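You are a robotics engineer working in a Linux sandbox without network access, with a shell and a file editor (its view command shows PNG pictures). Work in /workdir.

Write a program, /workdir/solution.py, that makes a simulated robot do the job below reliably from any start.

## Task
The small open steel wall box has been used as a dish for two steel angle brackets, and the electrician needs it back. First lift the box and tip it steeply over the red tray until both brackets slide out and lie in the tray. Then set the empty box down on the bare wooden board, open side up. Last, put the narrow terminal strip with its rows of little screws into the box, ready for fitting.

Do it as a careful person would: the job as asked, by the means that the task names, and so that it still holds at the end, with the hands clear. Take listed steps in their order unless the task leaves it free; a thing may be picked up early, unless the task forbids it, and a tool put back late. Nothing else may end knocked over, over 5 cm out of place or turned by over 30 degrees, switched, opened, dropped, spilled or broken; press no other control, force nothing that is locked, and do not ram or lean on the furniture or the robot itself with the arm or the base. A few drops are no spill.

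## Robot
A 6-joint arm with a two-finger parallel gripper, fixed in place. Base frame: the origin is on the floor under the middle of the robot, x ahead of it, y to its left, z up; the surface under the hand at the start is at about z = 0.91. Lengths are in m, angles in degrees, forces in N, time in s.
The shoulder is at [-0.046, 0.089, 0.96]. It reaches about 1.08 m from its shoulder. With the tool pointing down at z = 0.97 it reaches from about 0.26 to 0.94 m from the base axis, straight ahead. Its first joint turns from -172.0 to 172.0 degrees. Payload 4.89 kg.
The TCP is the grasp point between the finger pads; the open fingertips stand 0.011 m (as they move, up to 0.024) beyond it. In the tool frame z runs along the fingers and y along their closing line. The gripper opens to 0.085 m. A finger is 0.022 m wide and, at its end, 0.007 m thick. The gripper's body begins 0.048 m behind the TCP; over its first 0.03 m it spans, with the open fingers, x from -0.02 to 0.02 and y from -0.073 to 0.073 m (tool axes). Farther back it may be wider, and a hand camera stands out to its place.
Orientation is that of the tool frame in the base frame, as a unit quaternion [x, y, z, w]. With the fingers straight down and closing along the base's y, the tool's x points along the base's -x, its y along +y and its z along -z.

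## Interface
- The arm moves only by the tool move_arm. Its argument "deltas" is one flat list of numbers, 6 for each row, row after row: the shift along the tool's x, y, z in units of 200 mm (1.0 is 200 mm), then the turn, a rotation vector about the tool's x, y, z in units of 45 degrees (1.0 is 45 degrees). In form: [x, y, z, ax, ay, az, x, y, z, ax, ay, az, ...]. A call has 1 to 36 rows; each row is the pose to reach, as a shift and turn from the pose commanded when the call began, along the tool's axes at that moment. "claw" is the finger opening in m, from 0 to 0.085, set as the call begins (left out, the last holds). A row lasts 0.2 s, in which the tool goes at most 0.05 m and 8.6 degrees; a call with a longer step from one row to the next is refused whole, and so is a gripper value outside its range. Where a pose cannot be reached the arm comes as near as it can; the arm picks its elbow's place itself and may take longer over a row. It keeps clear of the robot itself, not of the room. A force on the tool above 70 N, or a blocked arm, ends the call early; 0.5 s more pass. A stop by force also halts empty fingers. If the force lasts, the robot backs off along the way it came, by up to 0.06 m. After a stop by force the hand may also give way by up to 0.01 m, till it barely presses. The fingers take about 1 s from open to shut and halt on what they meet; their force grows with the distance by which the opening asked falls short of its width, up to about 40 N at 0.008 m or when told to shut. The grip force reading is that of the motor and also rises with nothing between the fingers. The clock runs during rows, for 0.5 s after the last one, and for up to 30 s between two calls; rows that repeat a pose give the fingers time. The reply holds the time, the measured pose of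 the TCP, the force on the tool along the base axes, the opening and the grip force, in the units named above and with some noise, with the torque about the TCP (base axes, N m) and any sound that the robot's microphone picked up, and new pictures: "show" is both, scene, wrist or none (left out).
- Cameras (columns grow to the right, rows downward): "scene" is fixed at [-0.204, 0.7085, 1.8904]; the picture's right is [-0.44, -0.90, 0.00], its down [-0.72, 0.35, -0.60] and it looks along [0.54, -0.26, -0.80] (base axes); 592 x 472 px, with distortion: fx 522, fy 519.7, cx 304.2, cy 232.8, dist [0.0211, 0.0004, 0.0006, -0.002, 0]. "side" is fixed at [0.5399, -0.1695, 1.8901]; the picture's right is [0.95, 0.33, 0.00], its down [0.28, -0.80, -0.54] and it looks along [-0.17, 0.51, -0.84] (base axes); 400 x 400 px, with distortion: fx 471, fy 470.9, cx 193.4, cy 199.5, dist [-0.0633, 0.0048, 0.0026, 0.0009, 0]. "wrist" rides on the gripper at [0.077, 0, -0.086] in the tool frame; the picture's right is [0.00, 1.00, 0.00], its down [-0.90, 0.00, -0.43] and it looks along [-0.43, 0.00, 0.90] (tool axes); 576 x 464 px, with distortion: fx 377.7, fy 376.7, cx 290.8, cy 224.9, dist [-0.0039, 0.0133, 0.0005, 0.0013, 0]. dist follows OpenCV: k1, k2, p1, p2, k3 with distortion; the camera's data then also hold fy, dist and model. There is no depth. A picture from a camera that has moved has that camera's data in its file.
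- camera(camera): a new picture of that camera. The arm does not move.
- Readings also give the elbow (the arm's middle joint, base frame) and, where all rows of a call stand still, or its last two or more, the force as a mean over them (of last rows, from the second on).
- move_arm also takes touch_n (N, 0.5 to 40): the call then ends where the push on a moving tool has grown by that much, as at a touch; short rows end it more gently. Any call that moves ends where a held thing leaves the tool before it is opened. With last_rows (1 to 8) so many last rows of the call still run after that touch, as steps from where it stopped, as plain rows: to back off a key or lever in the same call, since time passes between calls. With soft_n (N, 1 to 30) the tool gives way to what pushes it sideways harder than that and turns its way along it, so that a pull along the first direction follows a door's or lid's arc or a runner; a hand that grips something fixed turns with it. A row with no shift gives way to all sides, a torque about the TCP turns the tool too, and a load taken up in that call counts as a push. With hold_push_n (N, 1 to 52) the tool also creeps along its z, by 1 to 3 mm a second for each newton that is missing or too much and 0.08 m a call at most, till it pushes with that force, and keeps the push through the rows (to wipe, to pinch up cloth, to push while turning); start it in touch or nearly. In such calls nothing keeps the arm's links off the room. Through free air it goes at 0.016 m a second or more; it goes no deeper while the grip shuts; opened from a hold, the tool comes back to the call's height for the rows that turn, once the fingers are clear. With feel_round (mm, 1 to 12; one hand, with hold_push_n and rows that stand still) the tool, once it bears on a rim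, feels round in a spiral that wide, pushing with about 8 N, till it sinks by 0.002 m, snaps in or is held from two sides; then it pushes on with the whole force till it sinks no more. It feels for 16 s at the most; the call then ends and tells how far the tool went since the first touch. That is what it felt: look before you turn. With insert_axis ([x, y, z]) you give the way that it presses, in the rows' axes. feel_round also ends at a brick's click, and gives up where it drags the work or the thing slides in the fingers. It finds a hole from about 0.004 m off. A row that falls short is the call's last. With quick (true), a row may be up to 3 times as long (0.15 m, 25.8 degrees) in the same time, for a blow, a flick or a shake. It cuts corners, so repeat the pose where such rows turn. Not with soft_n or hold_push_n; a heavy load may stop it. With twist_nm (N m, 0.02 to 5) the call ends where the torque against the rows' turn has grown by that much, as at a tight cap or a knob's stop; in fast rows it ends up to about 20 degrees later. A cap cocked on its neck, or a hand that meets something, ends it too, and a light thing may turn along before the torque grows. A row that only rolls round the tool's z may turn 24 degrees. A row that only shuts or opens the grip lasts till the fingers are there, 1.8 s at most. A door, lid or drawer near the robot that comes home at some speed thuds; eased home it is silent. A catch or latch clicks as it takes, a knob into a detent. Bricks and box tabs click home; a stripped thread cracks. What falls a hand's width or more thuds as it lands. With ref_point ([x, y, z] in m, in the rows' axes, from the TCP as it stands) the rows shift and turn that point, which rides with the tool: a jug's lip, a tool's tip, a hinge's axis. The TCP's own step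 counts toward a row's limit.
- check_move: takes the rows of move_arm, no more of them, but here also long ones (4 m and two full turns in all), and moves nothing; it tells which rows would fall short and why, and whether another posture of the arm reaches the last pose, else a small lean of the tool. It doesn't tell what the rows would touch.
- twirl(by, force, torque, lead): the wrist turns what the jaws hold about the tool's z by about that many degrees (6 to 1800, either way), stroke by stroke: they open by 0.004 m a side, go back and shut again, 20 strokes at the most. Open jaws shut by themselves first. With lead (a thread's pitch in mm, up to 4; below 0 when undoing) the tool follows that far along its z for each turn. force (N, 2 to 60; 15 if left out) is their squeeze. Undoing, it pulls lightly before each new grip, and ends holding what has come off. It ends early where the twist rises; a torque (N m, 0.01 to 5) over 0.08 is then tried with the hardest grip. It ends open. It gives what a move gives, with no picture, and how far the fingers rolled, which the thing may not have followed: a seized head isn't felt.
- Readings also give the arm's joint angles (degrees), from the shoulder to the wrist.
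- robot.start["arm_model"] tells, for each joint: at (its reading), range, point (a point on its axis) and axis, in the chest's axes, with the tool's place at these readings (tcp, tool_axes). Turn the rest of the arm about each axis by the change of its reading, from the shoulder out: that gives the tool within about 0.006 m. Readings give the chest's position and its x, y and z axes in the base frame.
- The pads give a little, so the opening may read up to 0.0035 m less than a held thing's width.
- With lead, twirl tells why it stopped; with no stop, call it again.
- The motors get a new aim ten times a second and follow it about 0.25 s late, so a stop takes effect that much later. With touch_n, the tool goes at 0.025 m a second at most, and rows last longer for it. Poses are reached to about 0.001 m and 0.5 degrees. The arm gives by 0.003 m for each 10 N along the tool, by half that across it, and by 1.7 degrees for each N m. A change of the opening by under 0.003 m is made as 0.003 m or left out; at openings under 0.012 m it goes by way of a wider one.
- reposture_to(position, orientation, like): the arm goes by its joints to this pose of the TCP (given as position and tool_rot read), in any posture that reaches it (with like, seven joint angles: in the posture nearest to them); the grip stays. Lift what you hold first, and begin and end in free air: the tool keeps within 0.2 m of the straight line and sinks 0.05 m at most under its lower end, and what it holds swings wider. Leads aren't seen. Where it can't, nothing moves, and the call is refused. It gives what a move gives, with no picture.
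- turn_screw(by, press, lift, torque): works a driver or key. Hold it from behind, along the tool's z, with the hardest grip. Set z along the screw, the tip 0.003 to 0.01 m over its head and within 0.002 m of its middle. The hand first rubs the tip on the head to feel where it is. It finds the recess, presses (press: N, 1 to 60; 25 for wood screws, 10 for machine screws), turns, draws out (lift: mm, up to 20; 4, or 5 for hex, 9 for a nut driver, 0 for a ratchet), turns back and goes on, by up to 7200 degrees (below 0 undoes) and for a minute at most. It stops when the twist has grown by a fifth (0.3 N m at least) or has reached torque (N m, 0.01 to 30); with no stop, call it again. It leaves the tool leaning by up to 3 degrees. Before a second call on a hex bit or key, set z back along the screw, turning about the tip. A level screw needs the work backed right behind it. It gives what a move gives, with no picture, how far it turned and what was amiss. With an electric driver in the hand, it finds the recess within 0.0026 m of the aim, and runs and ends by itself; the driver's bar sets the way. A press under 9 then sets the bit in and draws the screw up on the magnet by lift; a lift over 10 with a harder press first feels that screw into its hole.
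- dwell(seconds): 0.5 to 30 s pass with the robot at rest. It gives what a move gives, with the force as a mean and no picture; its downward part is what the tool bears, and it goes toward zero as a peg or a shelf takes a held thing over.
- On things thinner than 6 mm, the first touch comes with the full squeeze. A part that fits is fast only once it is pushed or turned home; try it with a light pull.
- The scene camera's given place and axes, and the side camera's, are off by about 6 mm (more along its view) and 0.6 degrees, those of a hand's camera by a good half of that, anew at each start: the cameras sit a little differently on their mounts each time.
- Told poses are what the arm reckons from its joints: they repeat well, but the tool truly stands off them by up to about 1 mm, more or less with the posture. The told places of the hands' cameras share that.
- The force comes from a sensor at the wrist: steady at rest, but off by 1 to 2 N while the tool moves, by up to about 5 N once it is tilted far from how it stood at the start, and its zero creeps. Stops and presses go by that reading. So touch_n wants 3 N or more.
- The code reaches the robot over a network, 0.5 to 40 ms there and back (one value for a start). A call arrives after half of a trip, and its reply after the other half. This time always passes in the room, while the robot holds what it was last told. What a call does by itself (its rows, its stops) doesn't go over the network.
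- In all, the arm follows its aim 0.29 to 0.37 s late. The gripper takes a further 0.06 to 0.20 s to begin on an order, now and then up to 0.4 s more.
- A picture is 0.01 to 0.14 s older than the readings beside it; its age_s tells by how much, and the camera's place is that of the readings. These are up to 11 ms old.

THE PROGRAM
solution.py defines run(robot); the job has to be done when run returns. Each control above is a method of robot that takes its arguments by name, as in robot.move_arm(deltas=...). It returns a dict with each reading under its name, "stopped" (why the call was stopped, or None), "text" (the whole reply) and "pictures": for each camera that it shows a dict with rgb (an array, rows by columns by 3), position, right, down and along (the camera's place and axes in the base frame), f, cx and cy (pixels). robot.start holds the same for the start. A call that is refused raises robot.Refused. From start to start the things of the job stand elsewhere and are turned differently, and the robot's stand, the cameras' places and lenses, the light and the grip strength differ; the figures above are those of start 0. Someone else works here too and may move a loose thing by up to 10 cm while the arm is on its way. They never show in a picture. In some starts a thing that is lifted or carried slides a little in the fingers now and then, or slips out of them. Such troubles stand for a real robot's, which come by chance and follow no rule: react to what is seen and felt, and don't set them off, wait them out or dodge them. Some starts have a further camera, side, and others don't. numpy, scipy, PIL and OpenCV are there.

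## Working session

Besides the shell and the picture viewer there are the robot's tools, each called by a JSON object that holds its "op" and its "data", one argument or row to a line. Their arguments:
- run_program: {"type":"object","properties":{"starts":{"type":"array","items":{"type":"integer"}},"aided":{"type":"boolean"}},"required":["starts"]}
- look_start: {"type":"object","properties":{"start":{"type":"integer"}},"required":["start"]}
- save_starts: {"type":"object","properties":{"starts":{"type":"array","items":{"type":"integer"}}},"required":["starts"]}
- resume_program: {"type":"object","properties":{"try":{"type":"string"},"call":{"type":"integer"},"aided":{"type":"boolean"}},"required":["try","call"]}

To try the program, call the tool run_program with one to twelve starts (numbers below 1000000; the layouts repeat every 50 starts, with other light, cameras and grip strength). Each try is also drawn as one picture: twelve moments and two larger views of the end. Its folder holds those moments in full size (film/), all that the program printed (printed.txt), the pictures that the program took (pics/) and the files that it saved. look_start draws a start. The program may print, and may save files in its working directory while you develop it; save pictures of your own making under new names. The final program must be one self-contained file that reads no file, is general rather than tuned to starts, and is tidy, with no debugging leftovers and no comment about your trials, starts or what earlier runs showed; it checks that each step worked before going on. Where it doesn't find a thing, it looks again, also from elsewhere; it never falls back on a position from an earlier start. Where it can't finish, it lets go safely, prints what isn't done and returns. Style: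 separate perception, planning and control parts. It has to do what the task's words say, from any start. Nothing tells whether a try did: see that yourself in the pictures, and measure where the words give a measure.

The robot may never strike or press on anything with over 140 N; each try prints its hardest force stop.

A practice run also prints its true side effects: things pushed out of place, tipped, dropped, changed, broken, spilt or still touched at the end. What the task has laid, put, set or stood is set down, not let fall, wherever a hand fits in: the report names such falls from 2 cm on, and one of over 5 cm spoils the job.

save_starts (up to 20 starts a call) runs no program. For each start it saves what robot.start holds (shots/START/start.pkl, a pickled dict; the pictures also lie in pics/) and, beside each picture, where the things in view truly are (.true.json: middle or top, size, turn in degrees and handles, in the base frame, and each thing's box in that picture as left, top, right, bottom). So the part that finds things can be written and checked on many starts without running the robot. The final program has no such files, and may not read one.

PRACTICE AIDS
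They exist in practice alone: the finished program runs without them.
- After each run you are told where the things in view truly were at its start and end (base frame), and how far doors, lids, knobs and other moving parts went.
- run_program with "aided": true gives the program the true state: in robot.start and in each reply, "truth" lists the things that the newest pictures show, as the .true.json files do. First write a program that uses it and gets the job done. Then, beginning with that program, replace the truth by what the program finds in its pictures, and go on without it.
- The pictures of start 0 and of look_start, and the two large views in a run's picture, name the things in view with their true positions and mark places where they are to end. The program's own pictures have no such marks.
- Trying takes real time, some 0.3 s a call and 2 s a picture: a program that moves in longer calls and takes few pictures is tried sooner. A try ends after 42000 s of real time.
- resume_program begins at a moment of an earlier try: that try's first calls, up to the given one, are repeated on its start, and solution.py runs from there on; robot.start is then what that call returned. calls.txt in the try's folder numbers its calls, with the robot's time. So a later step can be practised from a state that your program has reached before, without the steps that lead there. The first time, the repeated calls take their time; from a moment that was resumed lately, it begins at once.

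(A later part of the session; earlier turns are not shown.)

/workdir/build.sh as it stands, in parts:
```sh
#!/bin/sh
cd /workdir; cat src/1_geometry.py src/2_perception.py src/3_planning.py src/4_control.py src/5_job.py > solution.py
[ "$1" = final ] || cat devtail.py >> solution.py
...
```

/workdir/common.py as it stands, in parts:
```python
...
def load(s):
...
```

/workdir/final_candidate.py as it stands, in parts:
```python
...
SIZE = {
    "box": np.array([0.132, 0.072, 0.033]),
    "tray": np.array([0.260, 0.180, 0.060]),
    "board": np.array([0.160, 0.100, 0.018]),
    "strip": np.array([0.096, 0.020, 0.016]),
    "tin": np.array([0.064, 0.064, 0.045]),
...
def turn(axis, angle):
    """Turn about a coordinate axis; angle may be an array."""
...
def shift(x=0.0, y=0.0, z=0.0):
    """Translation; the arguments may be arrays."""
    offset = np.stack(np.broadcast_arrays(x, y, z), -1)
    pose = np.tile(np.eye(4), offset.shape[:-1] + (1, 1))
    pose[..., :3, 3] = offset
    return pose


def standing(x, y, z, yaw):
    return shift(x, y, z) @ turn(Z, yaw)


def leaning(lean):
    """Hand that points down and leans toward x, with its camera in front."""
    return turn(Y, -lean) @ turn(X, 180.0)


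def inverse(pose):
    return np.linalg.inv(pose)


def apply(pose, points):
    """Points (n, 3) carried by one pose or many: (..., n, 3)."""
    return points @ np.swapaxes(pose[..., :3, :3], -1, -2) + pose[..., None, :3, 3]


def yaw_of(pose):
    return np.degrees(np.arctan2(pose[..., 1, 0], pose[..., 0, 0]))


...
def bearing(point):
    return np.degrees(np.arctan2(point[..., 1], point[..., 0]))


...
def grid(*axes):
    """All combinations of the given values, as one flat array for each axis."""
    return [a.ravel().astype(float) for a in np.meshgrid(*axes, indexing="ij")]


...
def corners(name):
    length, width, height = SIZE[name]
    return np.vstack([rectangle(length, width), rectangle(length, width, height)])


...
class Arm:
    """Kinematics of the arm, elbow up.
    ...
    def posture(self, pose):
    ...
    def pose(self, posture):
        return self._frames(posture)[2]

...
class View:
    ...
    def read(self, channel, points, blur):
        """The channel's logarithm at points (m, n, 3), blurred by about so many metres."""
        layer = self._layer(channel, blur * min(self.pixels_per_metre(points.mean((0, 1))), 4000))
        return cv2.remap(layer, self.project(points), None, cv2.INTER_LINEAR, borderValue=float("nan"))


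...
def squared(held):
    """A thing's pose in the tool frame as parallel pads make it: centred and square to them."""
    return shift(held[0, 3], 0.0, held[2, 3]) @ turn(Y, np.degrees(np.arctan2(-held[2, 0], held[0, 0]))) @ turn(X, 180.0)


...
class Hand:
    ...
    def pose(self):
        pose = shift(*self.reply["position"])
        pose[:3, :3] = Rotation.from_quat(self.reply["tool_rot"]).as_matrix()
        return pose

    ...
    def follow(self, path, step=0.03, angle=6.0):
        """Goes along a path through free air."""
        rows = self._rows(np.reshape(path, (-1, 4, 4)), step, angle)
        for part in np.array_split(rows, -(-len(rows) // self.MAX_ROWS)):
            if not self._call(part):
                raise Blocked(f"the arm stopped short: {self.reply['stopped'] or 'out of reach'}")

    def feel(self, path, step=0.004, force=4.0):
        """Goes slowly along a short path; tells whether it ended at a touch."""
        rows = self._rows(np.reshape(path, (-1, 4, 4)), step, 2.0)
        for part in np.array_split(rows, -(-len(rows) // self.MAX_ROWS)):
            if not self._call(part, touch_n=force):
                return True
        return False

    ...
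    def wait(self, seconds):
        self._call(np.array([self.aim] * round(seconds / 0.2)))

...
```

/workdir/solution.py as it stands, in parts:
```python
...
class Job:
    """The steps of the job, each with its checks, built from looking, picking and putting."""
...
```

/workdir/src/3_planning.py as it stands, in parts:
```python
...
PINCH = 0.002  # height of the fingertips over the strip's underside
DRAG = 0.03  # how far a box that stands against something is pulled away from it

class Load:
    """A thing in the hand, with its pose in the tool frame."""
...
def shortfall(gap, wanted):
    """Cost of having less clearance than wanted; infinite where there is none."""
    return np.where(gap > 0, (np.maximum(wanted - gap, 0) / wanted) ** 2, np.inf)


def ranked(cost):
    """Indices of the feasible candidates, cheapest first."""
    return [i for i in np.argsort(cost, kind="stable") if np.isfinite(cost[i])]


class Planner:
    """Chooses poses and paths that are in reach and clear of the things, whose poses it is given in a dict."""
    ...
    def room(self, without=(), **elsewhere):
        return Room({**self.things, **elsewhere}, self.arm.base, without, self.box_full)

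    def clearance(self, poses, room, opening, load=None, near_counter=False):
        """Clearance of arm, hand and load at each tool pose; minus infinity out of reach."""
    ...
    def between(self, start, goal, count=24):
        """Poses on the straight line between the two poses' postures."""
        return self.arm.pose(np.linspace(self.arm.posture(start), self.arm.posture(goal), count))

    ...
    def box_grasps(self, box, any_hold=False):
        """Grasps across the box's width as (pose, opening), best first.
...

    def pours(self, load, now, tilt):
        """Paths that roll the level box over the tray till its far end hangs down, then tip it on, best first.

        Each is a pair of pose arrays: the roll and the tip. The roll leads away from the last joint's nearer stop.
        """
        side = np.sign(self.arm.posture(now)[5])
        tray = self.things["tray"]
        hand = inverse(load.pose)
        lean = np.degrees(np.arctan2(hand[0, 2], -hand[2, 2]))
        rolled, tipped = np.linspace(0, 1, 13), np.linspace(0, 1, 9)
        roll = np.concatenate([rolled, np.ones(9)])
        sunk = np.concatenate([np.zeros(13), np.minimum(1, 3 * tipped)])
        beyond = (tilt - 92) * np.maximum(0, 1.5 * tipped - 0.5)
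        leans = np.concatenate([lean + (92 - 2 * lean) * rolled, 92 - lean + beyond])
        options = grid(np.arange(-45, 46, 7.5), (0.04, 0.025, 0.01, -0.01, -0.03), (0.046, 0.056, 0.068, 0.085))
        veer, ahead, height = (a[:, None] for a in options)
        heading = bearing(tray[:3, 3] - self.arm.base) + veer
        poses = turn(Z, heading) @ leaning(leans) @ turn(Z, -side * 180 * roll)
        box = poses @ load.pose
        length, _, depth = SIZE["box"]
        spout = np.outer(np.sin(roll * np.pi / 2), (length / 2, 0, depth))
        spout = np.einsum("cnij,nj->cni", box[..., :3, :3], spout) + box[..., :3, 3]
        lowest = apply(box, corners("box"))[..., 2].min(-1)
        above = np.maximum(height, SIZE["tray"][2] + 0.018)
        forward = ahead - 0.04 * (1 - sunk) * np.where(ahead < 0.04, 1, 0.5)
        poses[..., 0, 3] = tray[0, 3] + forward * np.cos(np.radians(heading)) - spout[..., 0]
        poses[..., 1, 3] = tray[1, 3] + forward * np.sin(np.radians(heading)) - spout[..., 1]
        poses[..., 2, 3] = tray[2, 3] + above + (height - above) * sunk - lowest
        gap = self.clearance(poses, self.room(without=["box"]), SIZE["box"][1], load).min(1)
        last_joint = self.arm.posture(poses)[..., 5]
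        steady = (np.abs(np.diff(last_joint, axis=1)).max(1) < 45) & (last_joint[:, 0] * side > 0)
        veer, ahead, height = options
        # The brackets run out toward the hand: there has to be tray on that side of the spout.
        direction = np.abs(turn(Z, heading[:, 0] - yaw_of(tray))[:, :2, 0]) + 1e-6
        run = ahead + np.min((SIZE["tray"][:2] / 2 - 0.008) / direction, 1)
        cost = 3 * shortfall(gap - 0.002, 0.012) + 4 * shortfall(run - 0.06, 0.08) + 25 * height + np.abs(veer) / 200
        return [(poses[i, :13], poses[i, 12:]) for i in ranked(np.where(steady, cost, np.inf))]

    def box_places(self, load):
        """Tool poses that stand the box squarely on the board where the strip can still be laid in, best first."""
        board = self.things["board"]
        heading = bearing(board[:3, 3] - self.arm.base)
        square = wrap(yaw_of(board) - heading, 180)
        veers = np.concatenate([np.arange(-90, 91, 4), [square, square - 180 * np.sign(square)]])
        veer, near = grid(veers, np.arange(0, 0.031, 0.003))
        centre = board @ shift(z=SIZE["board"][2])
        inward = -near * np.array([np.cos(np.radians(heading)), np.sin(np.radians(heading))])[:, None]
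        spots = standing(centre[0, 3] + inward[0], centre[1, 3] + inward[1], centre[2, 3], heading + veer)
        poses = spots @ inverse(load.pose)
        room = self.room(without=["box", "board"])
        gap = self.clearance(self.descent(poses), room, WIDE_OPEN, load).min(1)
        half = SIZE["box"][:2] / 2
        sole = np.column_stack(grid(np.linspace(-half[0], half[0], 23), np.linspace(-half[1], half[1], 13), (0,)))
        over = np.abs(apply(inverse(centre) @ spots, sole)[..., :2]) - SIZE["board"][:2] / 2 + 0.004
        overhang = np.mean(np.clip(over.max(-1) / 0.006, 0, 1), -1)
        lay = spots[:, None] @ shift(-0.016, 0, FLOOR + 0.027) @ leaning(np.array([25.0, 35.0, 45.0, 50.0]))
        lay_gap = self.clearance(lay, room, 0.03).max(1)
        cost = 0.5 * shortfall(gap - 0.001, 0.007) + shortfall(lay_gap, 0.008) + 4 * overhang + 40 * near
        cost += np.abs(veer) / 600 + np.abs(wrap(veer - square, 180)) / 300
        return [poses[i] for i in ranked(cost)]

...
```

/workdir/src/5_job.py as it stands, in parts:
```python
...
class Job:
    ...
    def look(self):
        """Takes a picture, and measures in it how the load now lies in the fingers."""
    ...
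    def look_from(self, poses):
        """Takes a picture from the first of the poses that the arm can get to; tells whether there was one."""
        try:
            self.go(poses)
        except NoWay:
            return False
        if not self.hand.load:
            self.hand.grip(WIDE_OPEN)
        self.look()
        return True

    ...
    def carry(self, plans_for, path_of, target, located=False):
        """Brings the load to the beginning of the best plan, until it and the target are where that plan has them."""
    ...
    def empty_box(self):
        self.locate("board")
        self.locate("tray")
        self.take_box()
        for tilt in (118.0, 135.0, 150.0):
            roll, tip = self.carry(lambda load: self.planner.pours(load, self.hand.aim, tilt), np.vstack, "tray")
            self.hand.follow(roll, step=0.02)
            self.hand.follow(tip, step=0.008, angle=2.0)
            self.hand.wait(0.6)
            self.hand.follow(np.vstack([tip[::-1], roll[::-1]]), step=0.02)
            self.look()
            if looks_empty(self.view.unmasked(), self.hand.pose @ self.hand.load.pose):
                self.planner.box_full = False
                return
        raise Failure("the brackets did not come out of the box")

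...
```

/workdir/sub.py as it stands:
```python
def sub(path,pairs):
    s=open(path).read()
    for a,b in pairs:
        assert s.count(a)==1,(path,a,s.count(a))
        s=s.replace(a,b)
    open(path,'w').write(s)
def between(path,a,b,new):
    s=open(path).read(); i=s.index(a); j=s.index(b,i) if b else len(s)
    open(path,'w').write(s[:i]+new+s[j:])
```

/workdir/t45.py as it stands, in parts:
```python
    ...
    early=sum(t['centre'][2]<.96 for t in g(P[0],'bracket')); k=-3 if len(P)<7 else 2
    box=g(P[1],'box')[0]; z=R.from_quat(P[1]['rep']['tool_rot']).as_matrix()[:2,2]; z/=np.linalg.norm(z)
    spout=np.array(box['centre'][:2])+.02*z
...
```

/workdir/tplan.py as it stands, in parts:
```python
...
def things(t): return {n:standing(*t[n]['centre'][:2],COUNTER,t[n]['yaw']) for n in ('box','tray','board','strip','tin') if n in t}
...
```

```bash
cd /workdir && cp -r src src_w6b && PYTHONPATH=. python - <<'E'
from sub import *
between('src/3_planning.py',"    def pours(self","    def box_places",'''    def pours(self, load, now, tilt):
        """Paths that tip the level box out over the tray, best first. Each is three arrays of poses.

        The first rolls it, away from the last joint's nearer stop, till its far end hangs down. The second lowers that
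        end into the tray, so that the brackets have little way to fall. The third tips it on to the tilt.
        """
        side = np.sign(self.arm.posture(now)[5])
        tray = self.things["tray"]
        hand = inverse(load.pose)
        lean = np.degrees(np.arctan2(hand[0, 2], -hand[2, 2]))
        roll, sunk, tipped = (np.clip((np.arange(25) - first) / count, 0, 1) for first, count in ((0, 12), (12, 3), (15, 9)))
        slope = HANG * roll + (tilt - HANG) * tipped
        options = grid(np.arange(-45, 46, 7.5), (0.04, 0.025, 0.01, -0.01, -0.03), (0.018, 0.024, 0.034, 0.046, 0.06, 0.08))
        veer, ahead, height = (a[:, None] for a in options)
        heading = bearing(tray[:3, 3] - self.arm.base) + veer
        poses = turn(Z, heading) @ leaning(slope + lean * (1 - 2 * roll)) @ turn(Z, -side * 180 * roll)
        box = poses @ load.pose
        length, _, depth = SIZE["box"]
        spout = np.outer(np.sin(roll * np.pi / 2), (length / 2, 0, depth))
        spout = np.einsum("cnij,nj->cni", box[..., :3, :3], spout) + box[..., :3, 3]
        lowest = apply(box, corners("box"))[..., 2].min(-1)
        above = np.maximum(height, SIZE["tray"][2] + 0.018)
        rise = 0.0027 * np.maximum(slope - 108, 0)  # keeps the camera, now under the hand, over the tray's rim
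        forward = ahead - 0.04 * (1 - sunk) * np.where(ahead < 0.04, 1, 0.5)
        poses[..., 0, 3] = tray[0, 3] + forward * np.cos(np.radians(heading)) - spout[..., 0]
        poses[..., 1, 3] = tray[1, 3] + forward * np.sin(np.radians(heading)) - spout[..., 1]
        poses[..., 2, 3] = tray[2, 3] + above + (height - above) * sunk + rise - lowest
        gap = self.clearance(poses, self.room(without=["box"]), SIZE["box"][1], load).min(1)
        last_joint = self.arm.posture(poses)[..., 5]
        steady = (np.abs(np.diff(last_joint, axis=1)).max(1) < 45) & (last_joint[:, 0] * side > 0)
        veer, ahead, height = options
        # The brackets run out toward the hand: there has to be tray on that side of the spout.
        direction = np.abs(turn(Z, heading[:, 0] - yaw_of(tray))[:, :2, 0]) + 1e-6
        run = ahead + np.min((SIZE["tray"][:2] / 2 - 0.008) / direction, 1)
        cost = 3 * shortfall(gap - 0.002, 0.012) + 4 * shortfall(run - 0.06, 0.08) + 40 * height + np.abs(veer) / 200
        return [np.split(poses[i], (13, 16)) for i in ranked(np.where(steady, cost, np.inf))]

''')
sub('src/3_planning.py',[('''DRAG = 0.03 ''','''HANG = 78.0  # tilt at which the box hangs steeply but still keeps the brackets
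DRAG = 0.03 ''')])
between('src/5_job.py','''        for tilt in (118.0, 135.0, 150.0):''','''            self.look()
            if looks_empty''','''        for tilt in (120.0, 135.0, 150.0):
            roll, sink, tip = self.carry(lambda load: self.planner.pours(load, self.hand.aim, tilt), np.vstack, "tray")
            self.hand.follow(roll, step=0.02)
            if self.hand.feel(sink, force=5.0):  # something is in the way, such as a bracket that is out already
                tip = shift(z=self.hand.pose[2, 3] - sink[-1, 2, 3] + 0.008) @ tip
            self.hand.follow(tip, step=0.008, angle=2.0)
            self.hand.wait(0.6)
            self.hand.follow(roll[::-1], step=0.02)
''')
E
cat > t46.py <<'E'
import numpy as np, json, glob, re, sys, time, warnings
S=sys.argv[1]
for f in ('1_geometry','2_perception','3_planning'): exec(open(f'{S}/{f}.py').read())
seen={}; out=[]
for d in sorted(glob.glob('runs/0[123]*'),reverse=True):
    k=int(d.split('start')[1])%50
    if k in seen: continue
    try: t=open(d+'/trace.txt').read(); st=json.load(open(d+'/log.json'))[0]['rep']; arm=Arm(st)
    except: continue
    T={}
    for m in re.finditer(r'find (\w+) (?:rough )?\[\s*([-\d.e]+)\s+([-\d.e]+)\s+([-\d.e]+)\s*\] yaw ([-\d.]+)',t.split('close_on')[0]): T[m[1]]=standing(*map(float,m.groups()[1:]))
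    if not all(n in T for n in('box','tray','board')): continue
    seen[k]=1; P=Planner(arm,T); g=P.box_grasps(T['box'])[0][0]; load=Load('box',squared(forward(inverse(g)@T['box']))); r=[]
    for tilt in(120,135,150):
        W=P.pours(load,g,tilt)
        if not W: r.append('none'); continue
        path=np.vstack(W[0]); low=apply(path@load.pose,corners('box'))[...,2].min(-1); i=np.argmin(low); gap=P.clearance(path,P.room(without=['box']),.072,load).min()
        sp=(path[i]@load.pose@[.066,0,.033,1])[:2]-T['tray'][:2,3]
        r.append(f"{(low[i]-.91)*1000:.0f}/{gap*1000:.0f}/{sp@path[-1][:2,2]/np.linalg.norm(path[-1][:2,2])*1000:.0f}")
    out.append(f"{k}: "+' '.join(r))
print(' | '.join(sorted(out,key=lambda s:int(s.split(':')[0]))))
E
python t46.py src; python t46.py src_w6b
```

```text
Traceback (most recent call last):
  File "/workdir/t46.py", line 13, in <module>
    seen[k]=1; P=Planner(arm,T); g=P.box_grasps(T['box'])[0][0]; load=Load('box',squared(forward(inverse(g)@T['box']))); r=[]
                                   ~~~~~~~~~~~~~~~~~~~~~~^^^
IndexError: list index out of range
Traceback (most recent call last):
  File "/workdir/t46.py", line 13, in <module>
    seen[k]=1; P=Planner(arm,T); g=P.box_grasps(T['box'])[0][0]; load=Load('box',squared(forward(inverse(g)@T['box']))); r=[]
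                                   ~~~~~~~~~~~~~~~~~~~~~~^^^
IndexError: list index out of range
```

```bash
cd /workdir && sed -i "s/g=P.box_grasps(T\['box'\])\[0\]\[0\];/G=P.box_grasps(T['box']); g=G[0][0] if G else arm.eased(outward(T['box'],arm.base)@shift(-.03,0,.024)@leaning(45.));/" t46.py && python t46.py src; python t46.py src_w6b
```

```text
0: 34/15/10 34/15/10 46/10/10 | 1: 18/12/-10 34/15/40 80/26/40 | 2: 18/14/10 34/10/25 60/7/25 | 3: 34/16/10 34/15/10 60/11/25 | 7: 24/14/10 34/17/10 46/10/25 | 8: 34/17/40 34/16/40 60/12/25 | 11: 18/11/25 34/14/25 60/10/25 | 12: 34/15/10 34/17/10 60/11/25 | 13: 18/11/-10 34/15/40 60/10/10 | 16: 18/10/25 34/14/25 60/13/25 | 18: 34/15/25 34/15/25 60/10/25 | 19: 18/13/10 34/13/10 60/9/-10 | 20: 18/13/10 34/16/10 60/9/25 | 21: 18/10/25 34/13/25 60/10/25 | 22: 18/14/10 34/14/25 60/15/25 | 23: 24/12/-10 34/16/40 60/11/10 | 24: 18/11/25 34/14/25 80/19/10 | 25: 24/15/10 34/17/10 60/14/25 | 26: 34/15/10 34/15/10 60/14/25 | 27: 18/11/-10 34/14/10 60/9/-10 | 28: 46/13/40 80/25/31 none | 29: 18/12/-10 34/15/40 60/15/-10 | 30: 18/12/-10 34/15/40 46/12/25 | 31: 18/11/25 34/14/25 60/9/25 | 32: 18/12/-10 34/15/40 60/13/25 | 33: 34/16/25 34/15/25 60/14/25 | 34: 34/16/40 34/15/40 60/14/25 | 35: 34/16/25 34/15/25 60/10/25 | 36: 34/15/10 34/15/10 60/10/-10 | 37: 18/10/25 34/13/25 60/10/25 | 38: 18/14/-30 34/17/-30 60/7/-30 | 39: 18/10/25 34/13/25 60/9/25 | 42: 24/15/25 24/13/10 60/13/10
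0: 68/16/25 none none | 1: 46/14/-10 none none | 2: 46/15/25 none none | 3: 68/17/25 none none | 7: 68/16/25 none none | 8: 56/14/-10 none none | 11: 46/17/25 none none | 12: 46/14/25 none none | 13: 46/15/-10 none none | 16: 46/12/25 none none | 18: 68/15/40 none none | 19: 46/15/25 none none | 20: 46/11/25 none none | 21: 46/17/25 none none | 22: 46/11/25 none none | 23: 56/12/-10 none none | 24: 46/11/25 none none | 25: 68/16/25 none none | 26: 68/17/25 none none | 27: 46/14/-10 none none | 28: 68/10/40 none none | 29: 46/14/-10 none none | 30: 46/14/-10 none none | 31: 46/13/25 none none | 32: 46/14/-10 none none | 33: 56/13/-10 none none | 34: 46/14/-10 none none | 35: 68/18/40 none none | 36: 56/13/-10 none none | 37: 46/17/25 none none | 38: 68/17/25 none none | 39: 46/17/25 none none | 42: 56/14/25 85/3/-18 none
```

```bash
cd /workdir && cat > pourtail.py <<'E'

_run=run
class _Done(Exception): pass
def run(robot):
    def stop(s): raise _Done
    Job.stand_box=stop
    try: _run(robot)
    except _Done: pass
E
cat src/[1-5]*.py devtail.py pourtail.py > solution.py
sed -i "s/    box=g(P\[1\],'box')\[0\]; z=R.from_quat(P\[1\]/    E=max(P[:5],key=lambda e:g(e,'box')[0].get('tilt',0)); box=g(E,'box')[0]; z=R.from_quat(E/" t45.py
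```

```text
(no output)
```

{"op": "run_program", "data": {
  "starts": [92,90,93,94,98,97,100,128,138,107,126,134],
  "aided": true
}}

```text
start 92: the program ran to its end; ended at 67 s after 38 calls; force stops 0; side effects: back box2 is still touched; picture: runs/034_start92/film.png
truly, at the start (base frame, m): double back box middle [0.472, 0.56, 0.926], turned 45.0 degrees; odds tray middle [0.352, 0.668, 0.94], turned 38.0 degrees; angle bracket middle [0.451, 0.539, 0.934], turned 45.0 degrees; angle bracket middle [0.494, 0.581, 0.934], turned 45.0 degrees; bare skirting sample middle [0.83, 0.693, 0.919], turned 14.0 degrees; terminal strip middle [0.52, 0.402, 0.918], turned 81.0 degrees
truly, at the end (base frame, m): double back box middle [0.35, 0.663, 1.001], turned 67.0 degrees; odds tray middle [0.351, 0.667, 0.94], turned 38.0 degrees; angle bracket middle [0.276, 0.632, 0.934], turned 147.0 degrees; angle bracket middle [0.321, 0.675, 0.915], turned 51.0 degrees; bare skirting sample middle [0.83, 0.693, 0.919], turned 14.0 degrees; terminal strip middle [0.52, 0.402, 0.918], turned 81.0 degrees; far top drawer middle [0.533, 0.651, 0.759], slid to 0.0 (shut 0.0, open 0.42); tin of flux middle [0.706, 0.525, 0.932], turned 45.0 degrees
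truly, parts that move: far top drawer slides from 0 (shut) to 420 (open) mm: 0 at the start, 0 to 0 on the way, 0 at the end; far middle drawer slides from 0 (shut) to 420 (open) mm: 0 at the start, 0 to 0 on the way, 0 at the end

start 90: the program ran to its end; ended at 333 s after 251 calls; force stops 0; side effects: none; picture: runs/034_start90/film.png
truly, at the start (base frame, m): double back box middle [0.496, 0.537, 0.926], turned 45.0 degrees; odds tray middle [0.519, 0.942, 0.94], turned 46.0 degrees; angle bracket middle [0.475, 0.515, 0.934], turned 45.0 degrees; angle bracket middle [0.517, 0.558, 0.934], turned 45.0 degrees; bare skirting sample middle [0.649, 0.777, 0.919], turned 145.0 degrees; terminal strip middle [0.526, 0.451, 0.918], turned 32.0 degrees
truly, at the end (base frame, m): double back box middle [0.471, 0.519, 0.926], turned 52.0 degrees; odds tray middle [0.519, 0.942, 0.94], turned 46.0 degrees; angle bracket middle [0.462, 0.507, 0.934], turned 19.0 degrees; angle bracket middle [0.493, 0.547, 0.934], turned 58.0 degrees; bare skirting sample middle [0.649, 0.777, 0.919], turned 145.0 degrees; terminal strip middle [0.526, 0.451, 0.918], turned 32.0 degrees; tin of flux middle [0.729, 0.501, 0.932], turned 45.0 degrees; far top drawer middle [0.497, 0.686, 0.759], slid to 0.0 (shut 0.0, open 0.42)
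truly, parts that move: far top drawer slides from 0 (shut) to 420 (open) mm: 0 at the start, 0 to 0 on the way, 0 at the end; far middle drawer slides from 0 (shut) to 420 (open) mm: 0 at the start, 0 to 0 on the way, 0 at the end
Setback while trying to tip the brackets into the tray: the box slipped out of the fingers.
Setback while trying to tip the brackets into the tray: there is no clear way for the arm.
Setback while trying to tip the brackets into the tray: there is no clear way for the arm.
Setback while trying to tip the brackets into the tray: there is no clear way for the arm.
Setback while trying to tip the brackets into the tray: there is no clear way for the arm.
Setback while trying to tip the brackets into the tray: there is no clear way for the arm.
Setback while trying to tip the brackets into the tray: the box slipped out of the fingers.
Setback while trying to tip the brackets into the tray: there is no clear way for the arm.
Setback while trying to tip the brackets into the tray: there is no clear way for the arm.
Setback while trying to tip the brackets into the tray: there is no clear way for the arm.
Setback while trying to tip the brackets into the tray: there is no clear way for the arm.
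Not done: tip the brackets into the tray; stand the box on the board; lay the strip in the box; make sure of the brackets in the tray

start 93: the program ran to its end; ended at 92 s after 54 calls; force stops 0; side effects: back box2 is still touched; picture: runs/034_start93/film.png
truly, at the start (base frame, m): double back box middle [0.494, 0.609, 0.926], turned 45.0 degrees; odds tray middle [0.311, 0.711, 0.94], turned 127.0 degrees; angle bracket middle [0.472, 0.588, 0.934], turned 45.0 degrees; angle bracket middle [0.515, 0.631, 0.934], turned 45.0 degrees; bare skirting sample middle [0.89, 0.632, 0.919], turned -17.0 degrees; terminal strip middle [0.535, 0.425, 0.918], turned -110.0 degrees
truly, at the end (base frame, m): double back box middle [0.309, 0.699, 0.998], turned 86.0 degrees; odds tray middle [0.31, 0.709, 0.94], turned 126.0 degrees; angle bracket middle [0.309, 0.685, 0.934], turned 116.0 degrees; angle bracket middle [0.315, 0.692, 0.934], turned 31.0 degrees; bare skirting sample middle [0.89, 0.632, 0.919], turned -17.0 degrees; terminal strip middle [0.535, 0.425, 0.918], turned -110.0 degrees; far top drawer middle [0.603, 0.651, 0.759], slid to 0.0 (shut 0.0, open 0.42); tin of flux middle [0.727, 0.574, 0.932], turned 45.0 degrees
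truly, parts that move: far top drawer slides from 0 (shut) to 420 (open) mm: 0 at the start, 0 to 0 on the way, 0 at the end; far middle drawer slides from 0 (shut) to 420 (open) mm: 0 at the start, 0 to 0 on the way, 0 at the end
Setback while trying to tip the brackets into the tray: the box slipped out of the fingers.

start 94: the program ran to its end; ended at 309 s after 231 calls; force stops 0; side effects: none; picture: runs/034_start94/film.png
truly, at the start (base frame, m): double back box middle [0.545, 0.658, 0.926], turned 45.0 degrees; odds tray middle [0.425, 0.952, 0.94], turned -147.0 degrees; angle bracket middle [0.524, 0.637, 0.934], turned 45.0 degrees; angle bracket middle [0.567, 0.679, 0.934], turned 45.0 degrees; bare skirting sample middle [0.671, 0.818, 0.919], turned 75.0 degrees; terminal strip middle [0.649, 0.496, 0.918], turned 112.0 degrees
truly, at the end (base frame, m): double back box middle [0.547, 0.658, 0.926], turned 54.0 degrees; odds tray middle [0.425, 0.952, 0.94], turned -147.0 degrees; angle bracket middle [0.528, 0.634, 0.934], turned 54.0 degrees; angle bracket middle [0.564, 0.683, 0.934], turned 54.0 degrees; bare skirting sample middle [0.671, 0.818, 0.919], turned 75.0 degrees; terminal strip middle [0.649, 0.496, 0.918], turned 112.0 degrees; tin of flux middle [0.779, 0.623, 0.932], turned 45.0 degrees; far top drawer middle [0.497, 0.686, 0.759], slid to 0.0 (shut 0.0, open 0.42); far middle drawer middle [0.497, 0.686, 0.598], slid to 0.0 (shut 0.0, open 0.42)
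truly, parts that move: far top drawer slides from 0 (shut) to 420 (open) mm: 0 at the start, 0 to 0 on the way, 0 at the end; far middle drawer slides from 0 (shut) to 420 (open) mm: 0 at the start, 0 to 0 on the way, 0 at the end
Setback while trying to tip the brackets into the tray: there is no clear way for the arm.
Setback while trying to tip the brackets into the tray: there is no clear way for the arm.
Setback while trying to tip the brackets into the tray: there is no clear way for the arm.
Setback while trying to tip the brackets into the tray: there is no clear way for the arm.
Setback while trying to tip the brackets into the tray: there is no clear way for the arm.
Setback while trying to tip the brackets into the tray: there is no clear way for the arm.
Setback while trying to tip the brackets into the tray: there is no clear way for the arm.
Setback while trying to tip the brackets into the tray: there is no clear way for the arm.
Setback while trying to tip the brackets into the tray: there is no clear way for the arm.
Setback while trying to tip the brackets into the tray: there is no clear way for the arm.
Not done: tip the brackets into the tray; stand the box on the board; lay the strip in the box; make sure of the brackets in the tray

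start 98: the program ran to its end; ended at 70 s after 38 calls; force stops 0; side effects: back box2 is still touched; picture: runs/034_start98/film.png
truly, at the start (base frame, m): double back box middle [0.593, 0.08, 0.926], turned 0.0 degrees; odds tray middle [0.683, 0.388, 0.94], turned 120.0 degrees; angle bracket middle [0.563, 0.08, 0.934], turned 0.0 degrees; angle bracket middle [0.623, 0.08, 0.934], turned 0.0 degrees; bare skirting sample middle [0.887, -0.038, 0.919], turned -96.0 degrees; terminal strip middle [0.486, -0.124, 0.918], turned 11.0 degrees
truly, at the end (base frame, m): double back box middle [0.668, 0.363, 1.004], turned 62.0 degrees; odds tray middle [0.681, 0.386, 0.94], turned 120.0 degrees; angle bracket middle [0.637, 0.405, 0.915], turned 74.0 degrees; angle bracket middle [0.7, 0.356, 0.934], turned 30.0 degrees; bare skirting sample middle [0.887, -0.038, 0.919], turned -96.0 degrees; terminal strip middle [0.486, -0.124, 0.918], turned 11.0 degrees; far top drawer middle [0.587, 0.134, 0.759], slid to 0.0 (shut 0.0, open 0.42)
truly, parts that move: far top drawer slides from 0 (shut) to 420 (open) mm: 0 at the start, 0 to 0 on the way, 0 at the end; far middle drawer slides from 0 (shut) to 420 (open) mm: 0 at the start, 0 to 0 on the way, 0 at the end

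start 97: the program ran to its end; ended at 62 s after 35 calls; force stops 0; side effects: back box2 is still touched; picture: runs/034_start97/film.png
truly, at the start (base frame, m): double back box middle [0.465, 0.567, 0.926], turned 45.0 degrees; odds tray middle [0.336, 0.698, 0.94], turned 40.0 degrees; angle bracket middle [0.444, 0.546, 0.934], turned 45.0 degrees; angle bracket middle [0.486, 0.588, 0.934], turned 45.0 degrees; bare skirting sample middle [0.727, 0.768, 0.919], turned -156.0 degrees; terminal strip middle [0.472, 0.425, 0.918], turned -124.0 degrees
truly, at the end (base frame, m): double back box middle [0.331, 0.686, 1.004], turned 68.0 degrees; odds tray middle [0.336, 0.698, 0.94], turned 40.0 degrees; angle bracket middle [0.283, 0.618, 0.915], turned 11.0 degrees; angle bracket middle [0.295, 0.677, 0.915], turned 66.0 degrees; bare skirting sample middle [0.727, 0.768, 0.919], turned -156.0 degrees; terminal strip middle [0.472, 0.425, 0.918], turned -124.0 degrees; tin of flux middle [0.699, 0.532, 0.932], turned 45.0 degrees
truly, parts that move: far middle drawer slides from 0 (shut) to 420 (open) mm: 0 at the start, 0 to 0 on the way, 0 at the end

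start 100: the program ran to its end; ended at 110 s after 56 calls; force stops 0; side effects: back box2 is still touched; picture: runs/034_start100/film.png
truly, at the start (base frame, m): double back box middle [0.465, 0.437, 0.926], turned 45.0 degrees; odds tray middle [0.383, 0.734, 0.94], turned 122.0 degrees; angle bracket middle [0.444, 0.416, 0.934], turned 45.0 degrees; angle bracket middle [0.487, 0.458, 0.934], turned 45.0 degrees; bare skirting sample middle [0.591, 0.595, 0.919], turned -125.0 degrees; terminal strip middle [0.466, 0.124, 0.918], turned 137.0 degrees
truly, at the end (base frame, m): double back box middle [0.391, 0.667, 1.008], turned 96.0 degrees; odds tray middle [0.384, 0.731, 0.94], turned 122.0 degrees; angle bracket middle [0.354, 0.656, 0.915], turned 37.0 degrees; angle bracket middle [0.373, 0.694, 0.915], turned 52.0 degrees; bare skirting sample middle [0.591, 0.595, 0.919], turned -125.0 degrees; terminal strip middle [0.466, 0.124, 0.918], turned 137.0 degrees; tin of flux middle [0.699, 0.401, 0.932], turned 45.0 degrees
truly, parts that move: far middle drawer slides from 0 (shut) to 420 (open) mm: 0 at the start, 0 to 0 on the way, 0 at the end
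Setback while trying to tip the brackets into the tray: the box slipped out of the fingers.

start 128: the program ran to its end; ended at 84 s after 42 calls; force stops 0; side effects: back box2 is still touched; picture: runs/034_start128/film.png
truly, at the start (base frame, m): double back box middle [0.278, -0.401, 0.926], turned -45.0 degrees; odds tray middle [0.459, -0.24, 0.94], turned -35.0 degrees; angle bracket middle [0.257, -0.38, 0.934], turned -45.0 degrees; angle bracket middle [0.299, -0.422, 0.934], turned -45.0 degrees; bare skirting sample middle [0.624, -0.582, 0.919], turned 25.0 degrees; terminal strip middle [0.173, -0.559, 0.918], turned 1.0 degrees
truly, at the end (base frame, m): double back box middle [0.481, -0.239, 1.005], turned -8.0 degrees; odds tray middle [0.458, -0.241, 0.94], turned -35.0 degrees; angle bracket middle [0.367, -0.197, 0.934], turned -78.0 degrees; angle bracket middle [0.456, -0.209, 0.915], turned 51.0 degrees; bare skirting sample middle [0.624, -0.582, 0.919], turned 25.0 degrees; terminal strip middle [0.173, -0.559, 0.918], turned 1.0 degrees; far top drawer middle [0.439, -0.391, 0.759], slid to 0.0 (shut 0.0, open 0.42); far middle drawer middle [0.439, -0.391, 0.598], slid to 0.0 (shut 0.0, open 0.42)
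truly, parts that move: far top drawer slides from 0 (shut) to 420 (open) mm: 0 at the start, 0 to 0 on the way, 0 at the end; far middle drawer slides from 0 (shut) to 420 (open) mm: 0 at the start, 0 to 0 on the way, 0 at the end

start 138: the program ran to its end; ended at 75 s after 36 calls; force stops 0; side effects: back box2 is still touched; picture: runs/034_start138/film.png
truly, at the start (base frame, m): double back box middle [0.434, 0.598, 0.926], turned 45.0 degrees; odds tray middle [0.49, 0.894, 0.94], turned -1.0 degrees; angle bracket middle [0.413, 0.577, 0.934], turned 45.0 degrees; angle bracket middle [0.456, 0.619, 0.934], turned 45.0 degrees; bare skirting sample middle [0.723, 0.711, 0.919], turned -32.0 degrees; terminal strip middle [0.583, 0.527, 0.918], turned -53.0 degrees
truly, at the end (base frame, m): double back box middle [0.441, 0.85, 1.002], turned 42.0 degrees; odds tray middle [0.49, 0.894, 0.94], turned -1.0 degrees; angle bracket middle [0.393, 0.844, 0.934], turned -33.0 degrees; angle bracket middle [0.417, 0.848, 0.934], turned -16.0 degrees; bare skirting sample middle [0.723, 0.711, 0.919], turned -32.0 degrees; terminal strip middle [0.583, 0.527, 0.918], turned -53.0 degrees; far top drawer middle [0.568, 0.615, 0.759], slid to 0.0 (shut 0.0, open 0.42); tin of flux middle [0.668, 0.563, 0.932], turned 45.0 degrees
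truly, parts that move: far top drawer slides from 0 (shut) to 420 (open) mm: 0 at the start, 0 to 0 on the way, 0 at the end; far middle drawer slides from 0 (shut) to 420 (open) mm: 0 at the start, 0 to 0 on the way, 0 at the end; corner socket right switch turns from -7 (shut) to 7 (open) degrees: -7 at the start, -7 to -7 on the way, -7 at the end

start 107: the program ran to its end; ended at 66 s after 35 calls; force stops 0; side effects: back box2 is still touched; picture: runs/034_start107/film.png
truly, at the start (base frame, m): double back box middle [0.486, 0.546, 0.926], turned 45.0 degrees; odds tray middle [0.226, 0.769, 0.94], turned 30.0 degrees; angle bracket middle [0.465, 0.525, 0.934], turned 45.0 degrees; angle bracket middle [0.507, 0.568, 0.934], turned 45.0 degrees; bare skirting sample middle [0.68, 0.749, 0.919], turned -130.0 degrees; terminal strip middle [0.623, 0.595, 0.918], turned 59.0 degrees
truly, at the end (base frame, m): double back box middle [0.225, 0.741, 1.004], turned 84.0 degrees; odds tray middle [0.227, 0.768, 0.94], turned 30.0 degrees; angle bracket middle [0.178, 0.673, 0.934], turned -70.0 degrees; angle bracket middle [0.205, 0.755, 0.915], turned 53.0 degrees; bare skirting sample middle [0.68, 0.749, 0.919], turned -130.0 degrees; terminal strip middle [0.623, 0.595, 0.918], turned 59.0 degrees; far top drawer middle [0.497, 0.686, 0.759], slid to 0.0 (shut 0.0, open 0.42)
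truly, parts that move: far top drawer slides from 0 (shut) to 420 (open) mm: 0 at the start, 0 to 0 on the way, 0 at the end; far middle drawer slides from 0 (shut) to 420 (open) mm: 0 at the start, 0 to 0 on the way, 0 at the end

start 126: the program ran to its end; ended at 77 s after 41 calls; force stops 0; side effects: back box2 is still touched; picture: runs/034_start126/film.png
truly, at the start (base frame, m): double back box middle [0.443, 0.486, 0.926], turned 45.0 degrees; odds tray middle [0.343, 0.797, 0.94], turned -65.0 degrees; angle bracket middle [0.422, 0.465, 0.934], turned 45.0 degrees; angle bracket middle [0.465, 0.507, 0.934], turned 45.0 degrees; bare skirting sample middle [0.778, 0.737, 0.919], turned -48.0 degrees; terminal strip middle [0.614, 0.332, 0.918], turned -86.0 degrees
truly, at the end (base frame, m): double back box middle [0.335, 0.77, 1.004], turned 78.0 degrees; odds tray middle [0.343, 0.795, 0.94], turned -65.0 degrees; angle bracket middle [0.358, 0.754, 0.936], turned 90.0 degrees; angle bracket middle [0.38, 0.77, 0.934], turned 122.0 degrees; bare skirting sample middle [0.778, 0.737, 0.919], turned -48.0 degrees; terminal strip middle [0.614, 0.332, 0.918], turned -86.0 degrees; far top drawer middle [0.533, 0.651, 0.759], slid to 0.0 (shut 0.0, open 0.42)
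truly, parts that move: far top drawer slides from 0 (shut) to 420 (open) mm: 0 at the start, 0 to 0 on the way, 0 at the end; oven mode dial turns from 0 (shut) to 270 (open) degrees: 0 at the start, 0 to 0 on the way, 0 at the end; far middle drawer slides from 0 (shut) to 420 (open) mm: 0 at the start, 0 to 0 on the way, 0 at the end

start 134: the program ran to its end; ended at 66 s after 38 calls; force stops 0; side effects: back box2 is still touched; picture: runs/034_start134/film.png
truly, at the start (base frame, m): double back box middle [0.538, 0.65, 0.926], turned 45.0 degrees; odds tray middle [0.362, 0.773, 0.94], turned 59.0 degrees; angle bracket middle [0.516, 0.629, 0.934], turned 45.0 degrees; angle bracket middle [0.559, 0.672, 0.934], turned 45.0 degrees; bare skirting sample middle [0.592, 0.873, 0.919], turned -42.0 degrees; terminal strip middle [0.61, 0.568, 0.918], turned 38.0 degrees
truly, at the end (base frame, m): double back box middle [0.371, 0.792, 1.004], turned 65.0 degrees; odds tray middle [0.363, 0.773, 0.94], turned 59.0 degrees; angle bracket middle [0.366, 0.708, 0.934], turned 93.0 degrees; angle bracket middle [0.357, 0.79, 0.934], turned -114.0 degrees; bare skirting sample middle [0.592, 0.873, 0.919], turned -42.0 degrees; terminal strip middle [0.61, 0.568, 0.918], turned 38.0 degrees; tin of flux middle [0.771, 0.615, 0.932], turned 45.0 degrees
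```

```bash
cd /workdir && python t45.py 034; grep -h "touch_n': 5" runs/034_*/trace.txt | cut -c1-160 | head -12; cat > t47.py <<'E'
import numpy as np, json, re, sys
for f in ('1_geometry','2_perception','3_planning'): exec(open(f'src/{f}.py').read())
np.set_printoptions(precision=0,suppress=True,linewidth=220)
for d in ('runs/034_start90','runs/034_start94'):
    t=open(d+'/trace.txt').read(); arm=Arm(json.load(open(d+'/log.json'))[0]['rep']); T={}
    for m in re.finditer(r'find (\w+) (?:rough )?\[\s*([-\d.e]+)\s+([-\d.e]+)\s+([-\d.e]+)\s*\] yaw ([-\d.]+)',t.split('close_on')[0]): T[m[1]]=standing(*map(float,m.groups()[1:]))
    P=Planner(arm,T); g=P.box_grasps(T['box'])[0][0]; load=Load('box',squared(forward(inverse(g)@T['box'])))
    keep={}; c=P.clearance
    def cl(p,*a,**k): keep['p']=p; keep['g']=c(p,*a,**k); return keep['g']
    P.clearance=cl; W=P.pours(load,g,120); print(d,len(W),np.linalg.norm(T['tray'][:2,3]-arm.base[:2]).round(3),t.count('CHECK'))
    q=arm.posture(keep['p']); ext=(arm.upper+arm.fore)*np.cos(np.radians(4.5))-np.hypot(q[...,1],q[...,2])
    i=np.argmax(ext.min(1)); print(' reach margin',ext[i]*1000); print(' gap',np.clip(keep['g'][i],-1,1)*1000)
E
python t47.py
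```

```text
10 early exits 0.0
far [0.042 0.059 0.094 0.116 0.125 0.142]
near [0.018 0.035 0.046 0.056 0.062 0.069]
tray moved [0.    0.001 0.001 0.002 0.003 0.003]
tilt after roll [78.  78.  78.  80.5 81.2 83. ]
box z [1.022 1.025 1.029 1.041 1.041 1.042]
tray hit share 0.7
#51 empty_box t=95.0 cpu=32 p=[0.3879, 0.7092, 1.0106] op=0.0719 F=[1.2, -0.8, -0.9] {'touch_n': 5.0}  
#30 empty_box t=50.6 cpu=7 p=[0.23, 0.8085, 1.0329] op=0.0729 F=[0.0, -1.4, -1.4] {'touch_n': 5.0}  
#36 empty_box t=61.1 cpu=15 p=[0.3475, 0.8366, 1.0432] op=0.072 F=[-0.5, 1.0, -0.9] {'touch_n': 5.0}  
#37 empty_box t=68.8 cpu=20 p=[0.5247, -0.2455, 1.0233] op=0.072 F=[-0.9, 0.0, -2.3] {'touch_n': 5.0}  
#33 empty_box t=50.5 cpu=12 p=[0.388, 0.836, 1.0423] op=0.0739 F=[0.6, 0.0, -2.4] {'touch_n': 5.0}  
#31 empty_box t=59.7 cpu=7 p=[0.4894, 0.8948, 1.0267] op=0.072 F=[-1.2, 0.0, -1.3] {'touch_n': 5.0}  
#33 empty_box t=51.9 cpu=9 p=[0.3735, 0.7157, 1.0372] op=0.072 F=[0.1, 0.4, -0.2] {'touch_n': 5.0}  
#49 empty_box t=77.1 cpu=10 p=[0.3136, 0.7494, 1.0434] op=0.072 F=[0.2, 0.8, -2.9] {'touch_n': 5.0}  
#30 empty_box t=46.8 cpu=7 p=[0.3557, 0.7491, 1.0424] op=0.0723 F=[-0.9, 2.8, -0.5] {'touch_n': 5.0}  
#33 empty_box t=53.9 cpu=7 p=[0.7, 0.4225, 1.0267] op=0.072 F=[1.6, 0.4, -1.3] {'touch_n': 5.0}  
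runs/034_start90 0 1.046 0
 reach margin [106. 109. 110. 107.  99.  88.  73.  55.  37.  20.   6.  -5. -11. -18. -25. -32.  -9.  13.  34.  52.  68.  83.  94. 103. 109.]
 gap [   17.    21.    27.    33.    39.    43.    42.    39.    32.    29.    28. -1000. -1000. -1000. -1000. -1000. -1000.    14.    14.    14.    15.    15.    22.    25.    28.]
runs/034_start94 0 1.02 0
 reach margin [132. 135. 136. 133. 125. 113.  98.  80.  62.  45.  30.  19.  13.   7.   0.  -7.  16.  39.  59.  78.  95. 109. 120. 129. 136.]
 gap [   17.    21.    29.    34.    36.    35.    31.    25.    21.    20.    21.    24.    26.    17.    24. -1000.    14.    14.    14.    14.    15.     9.     8.    11.    13.]
```

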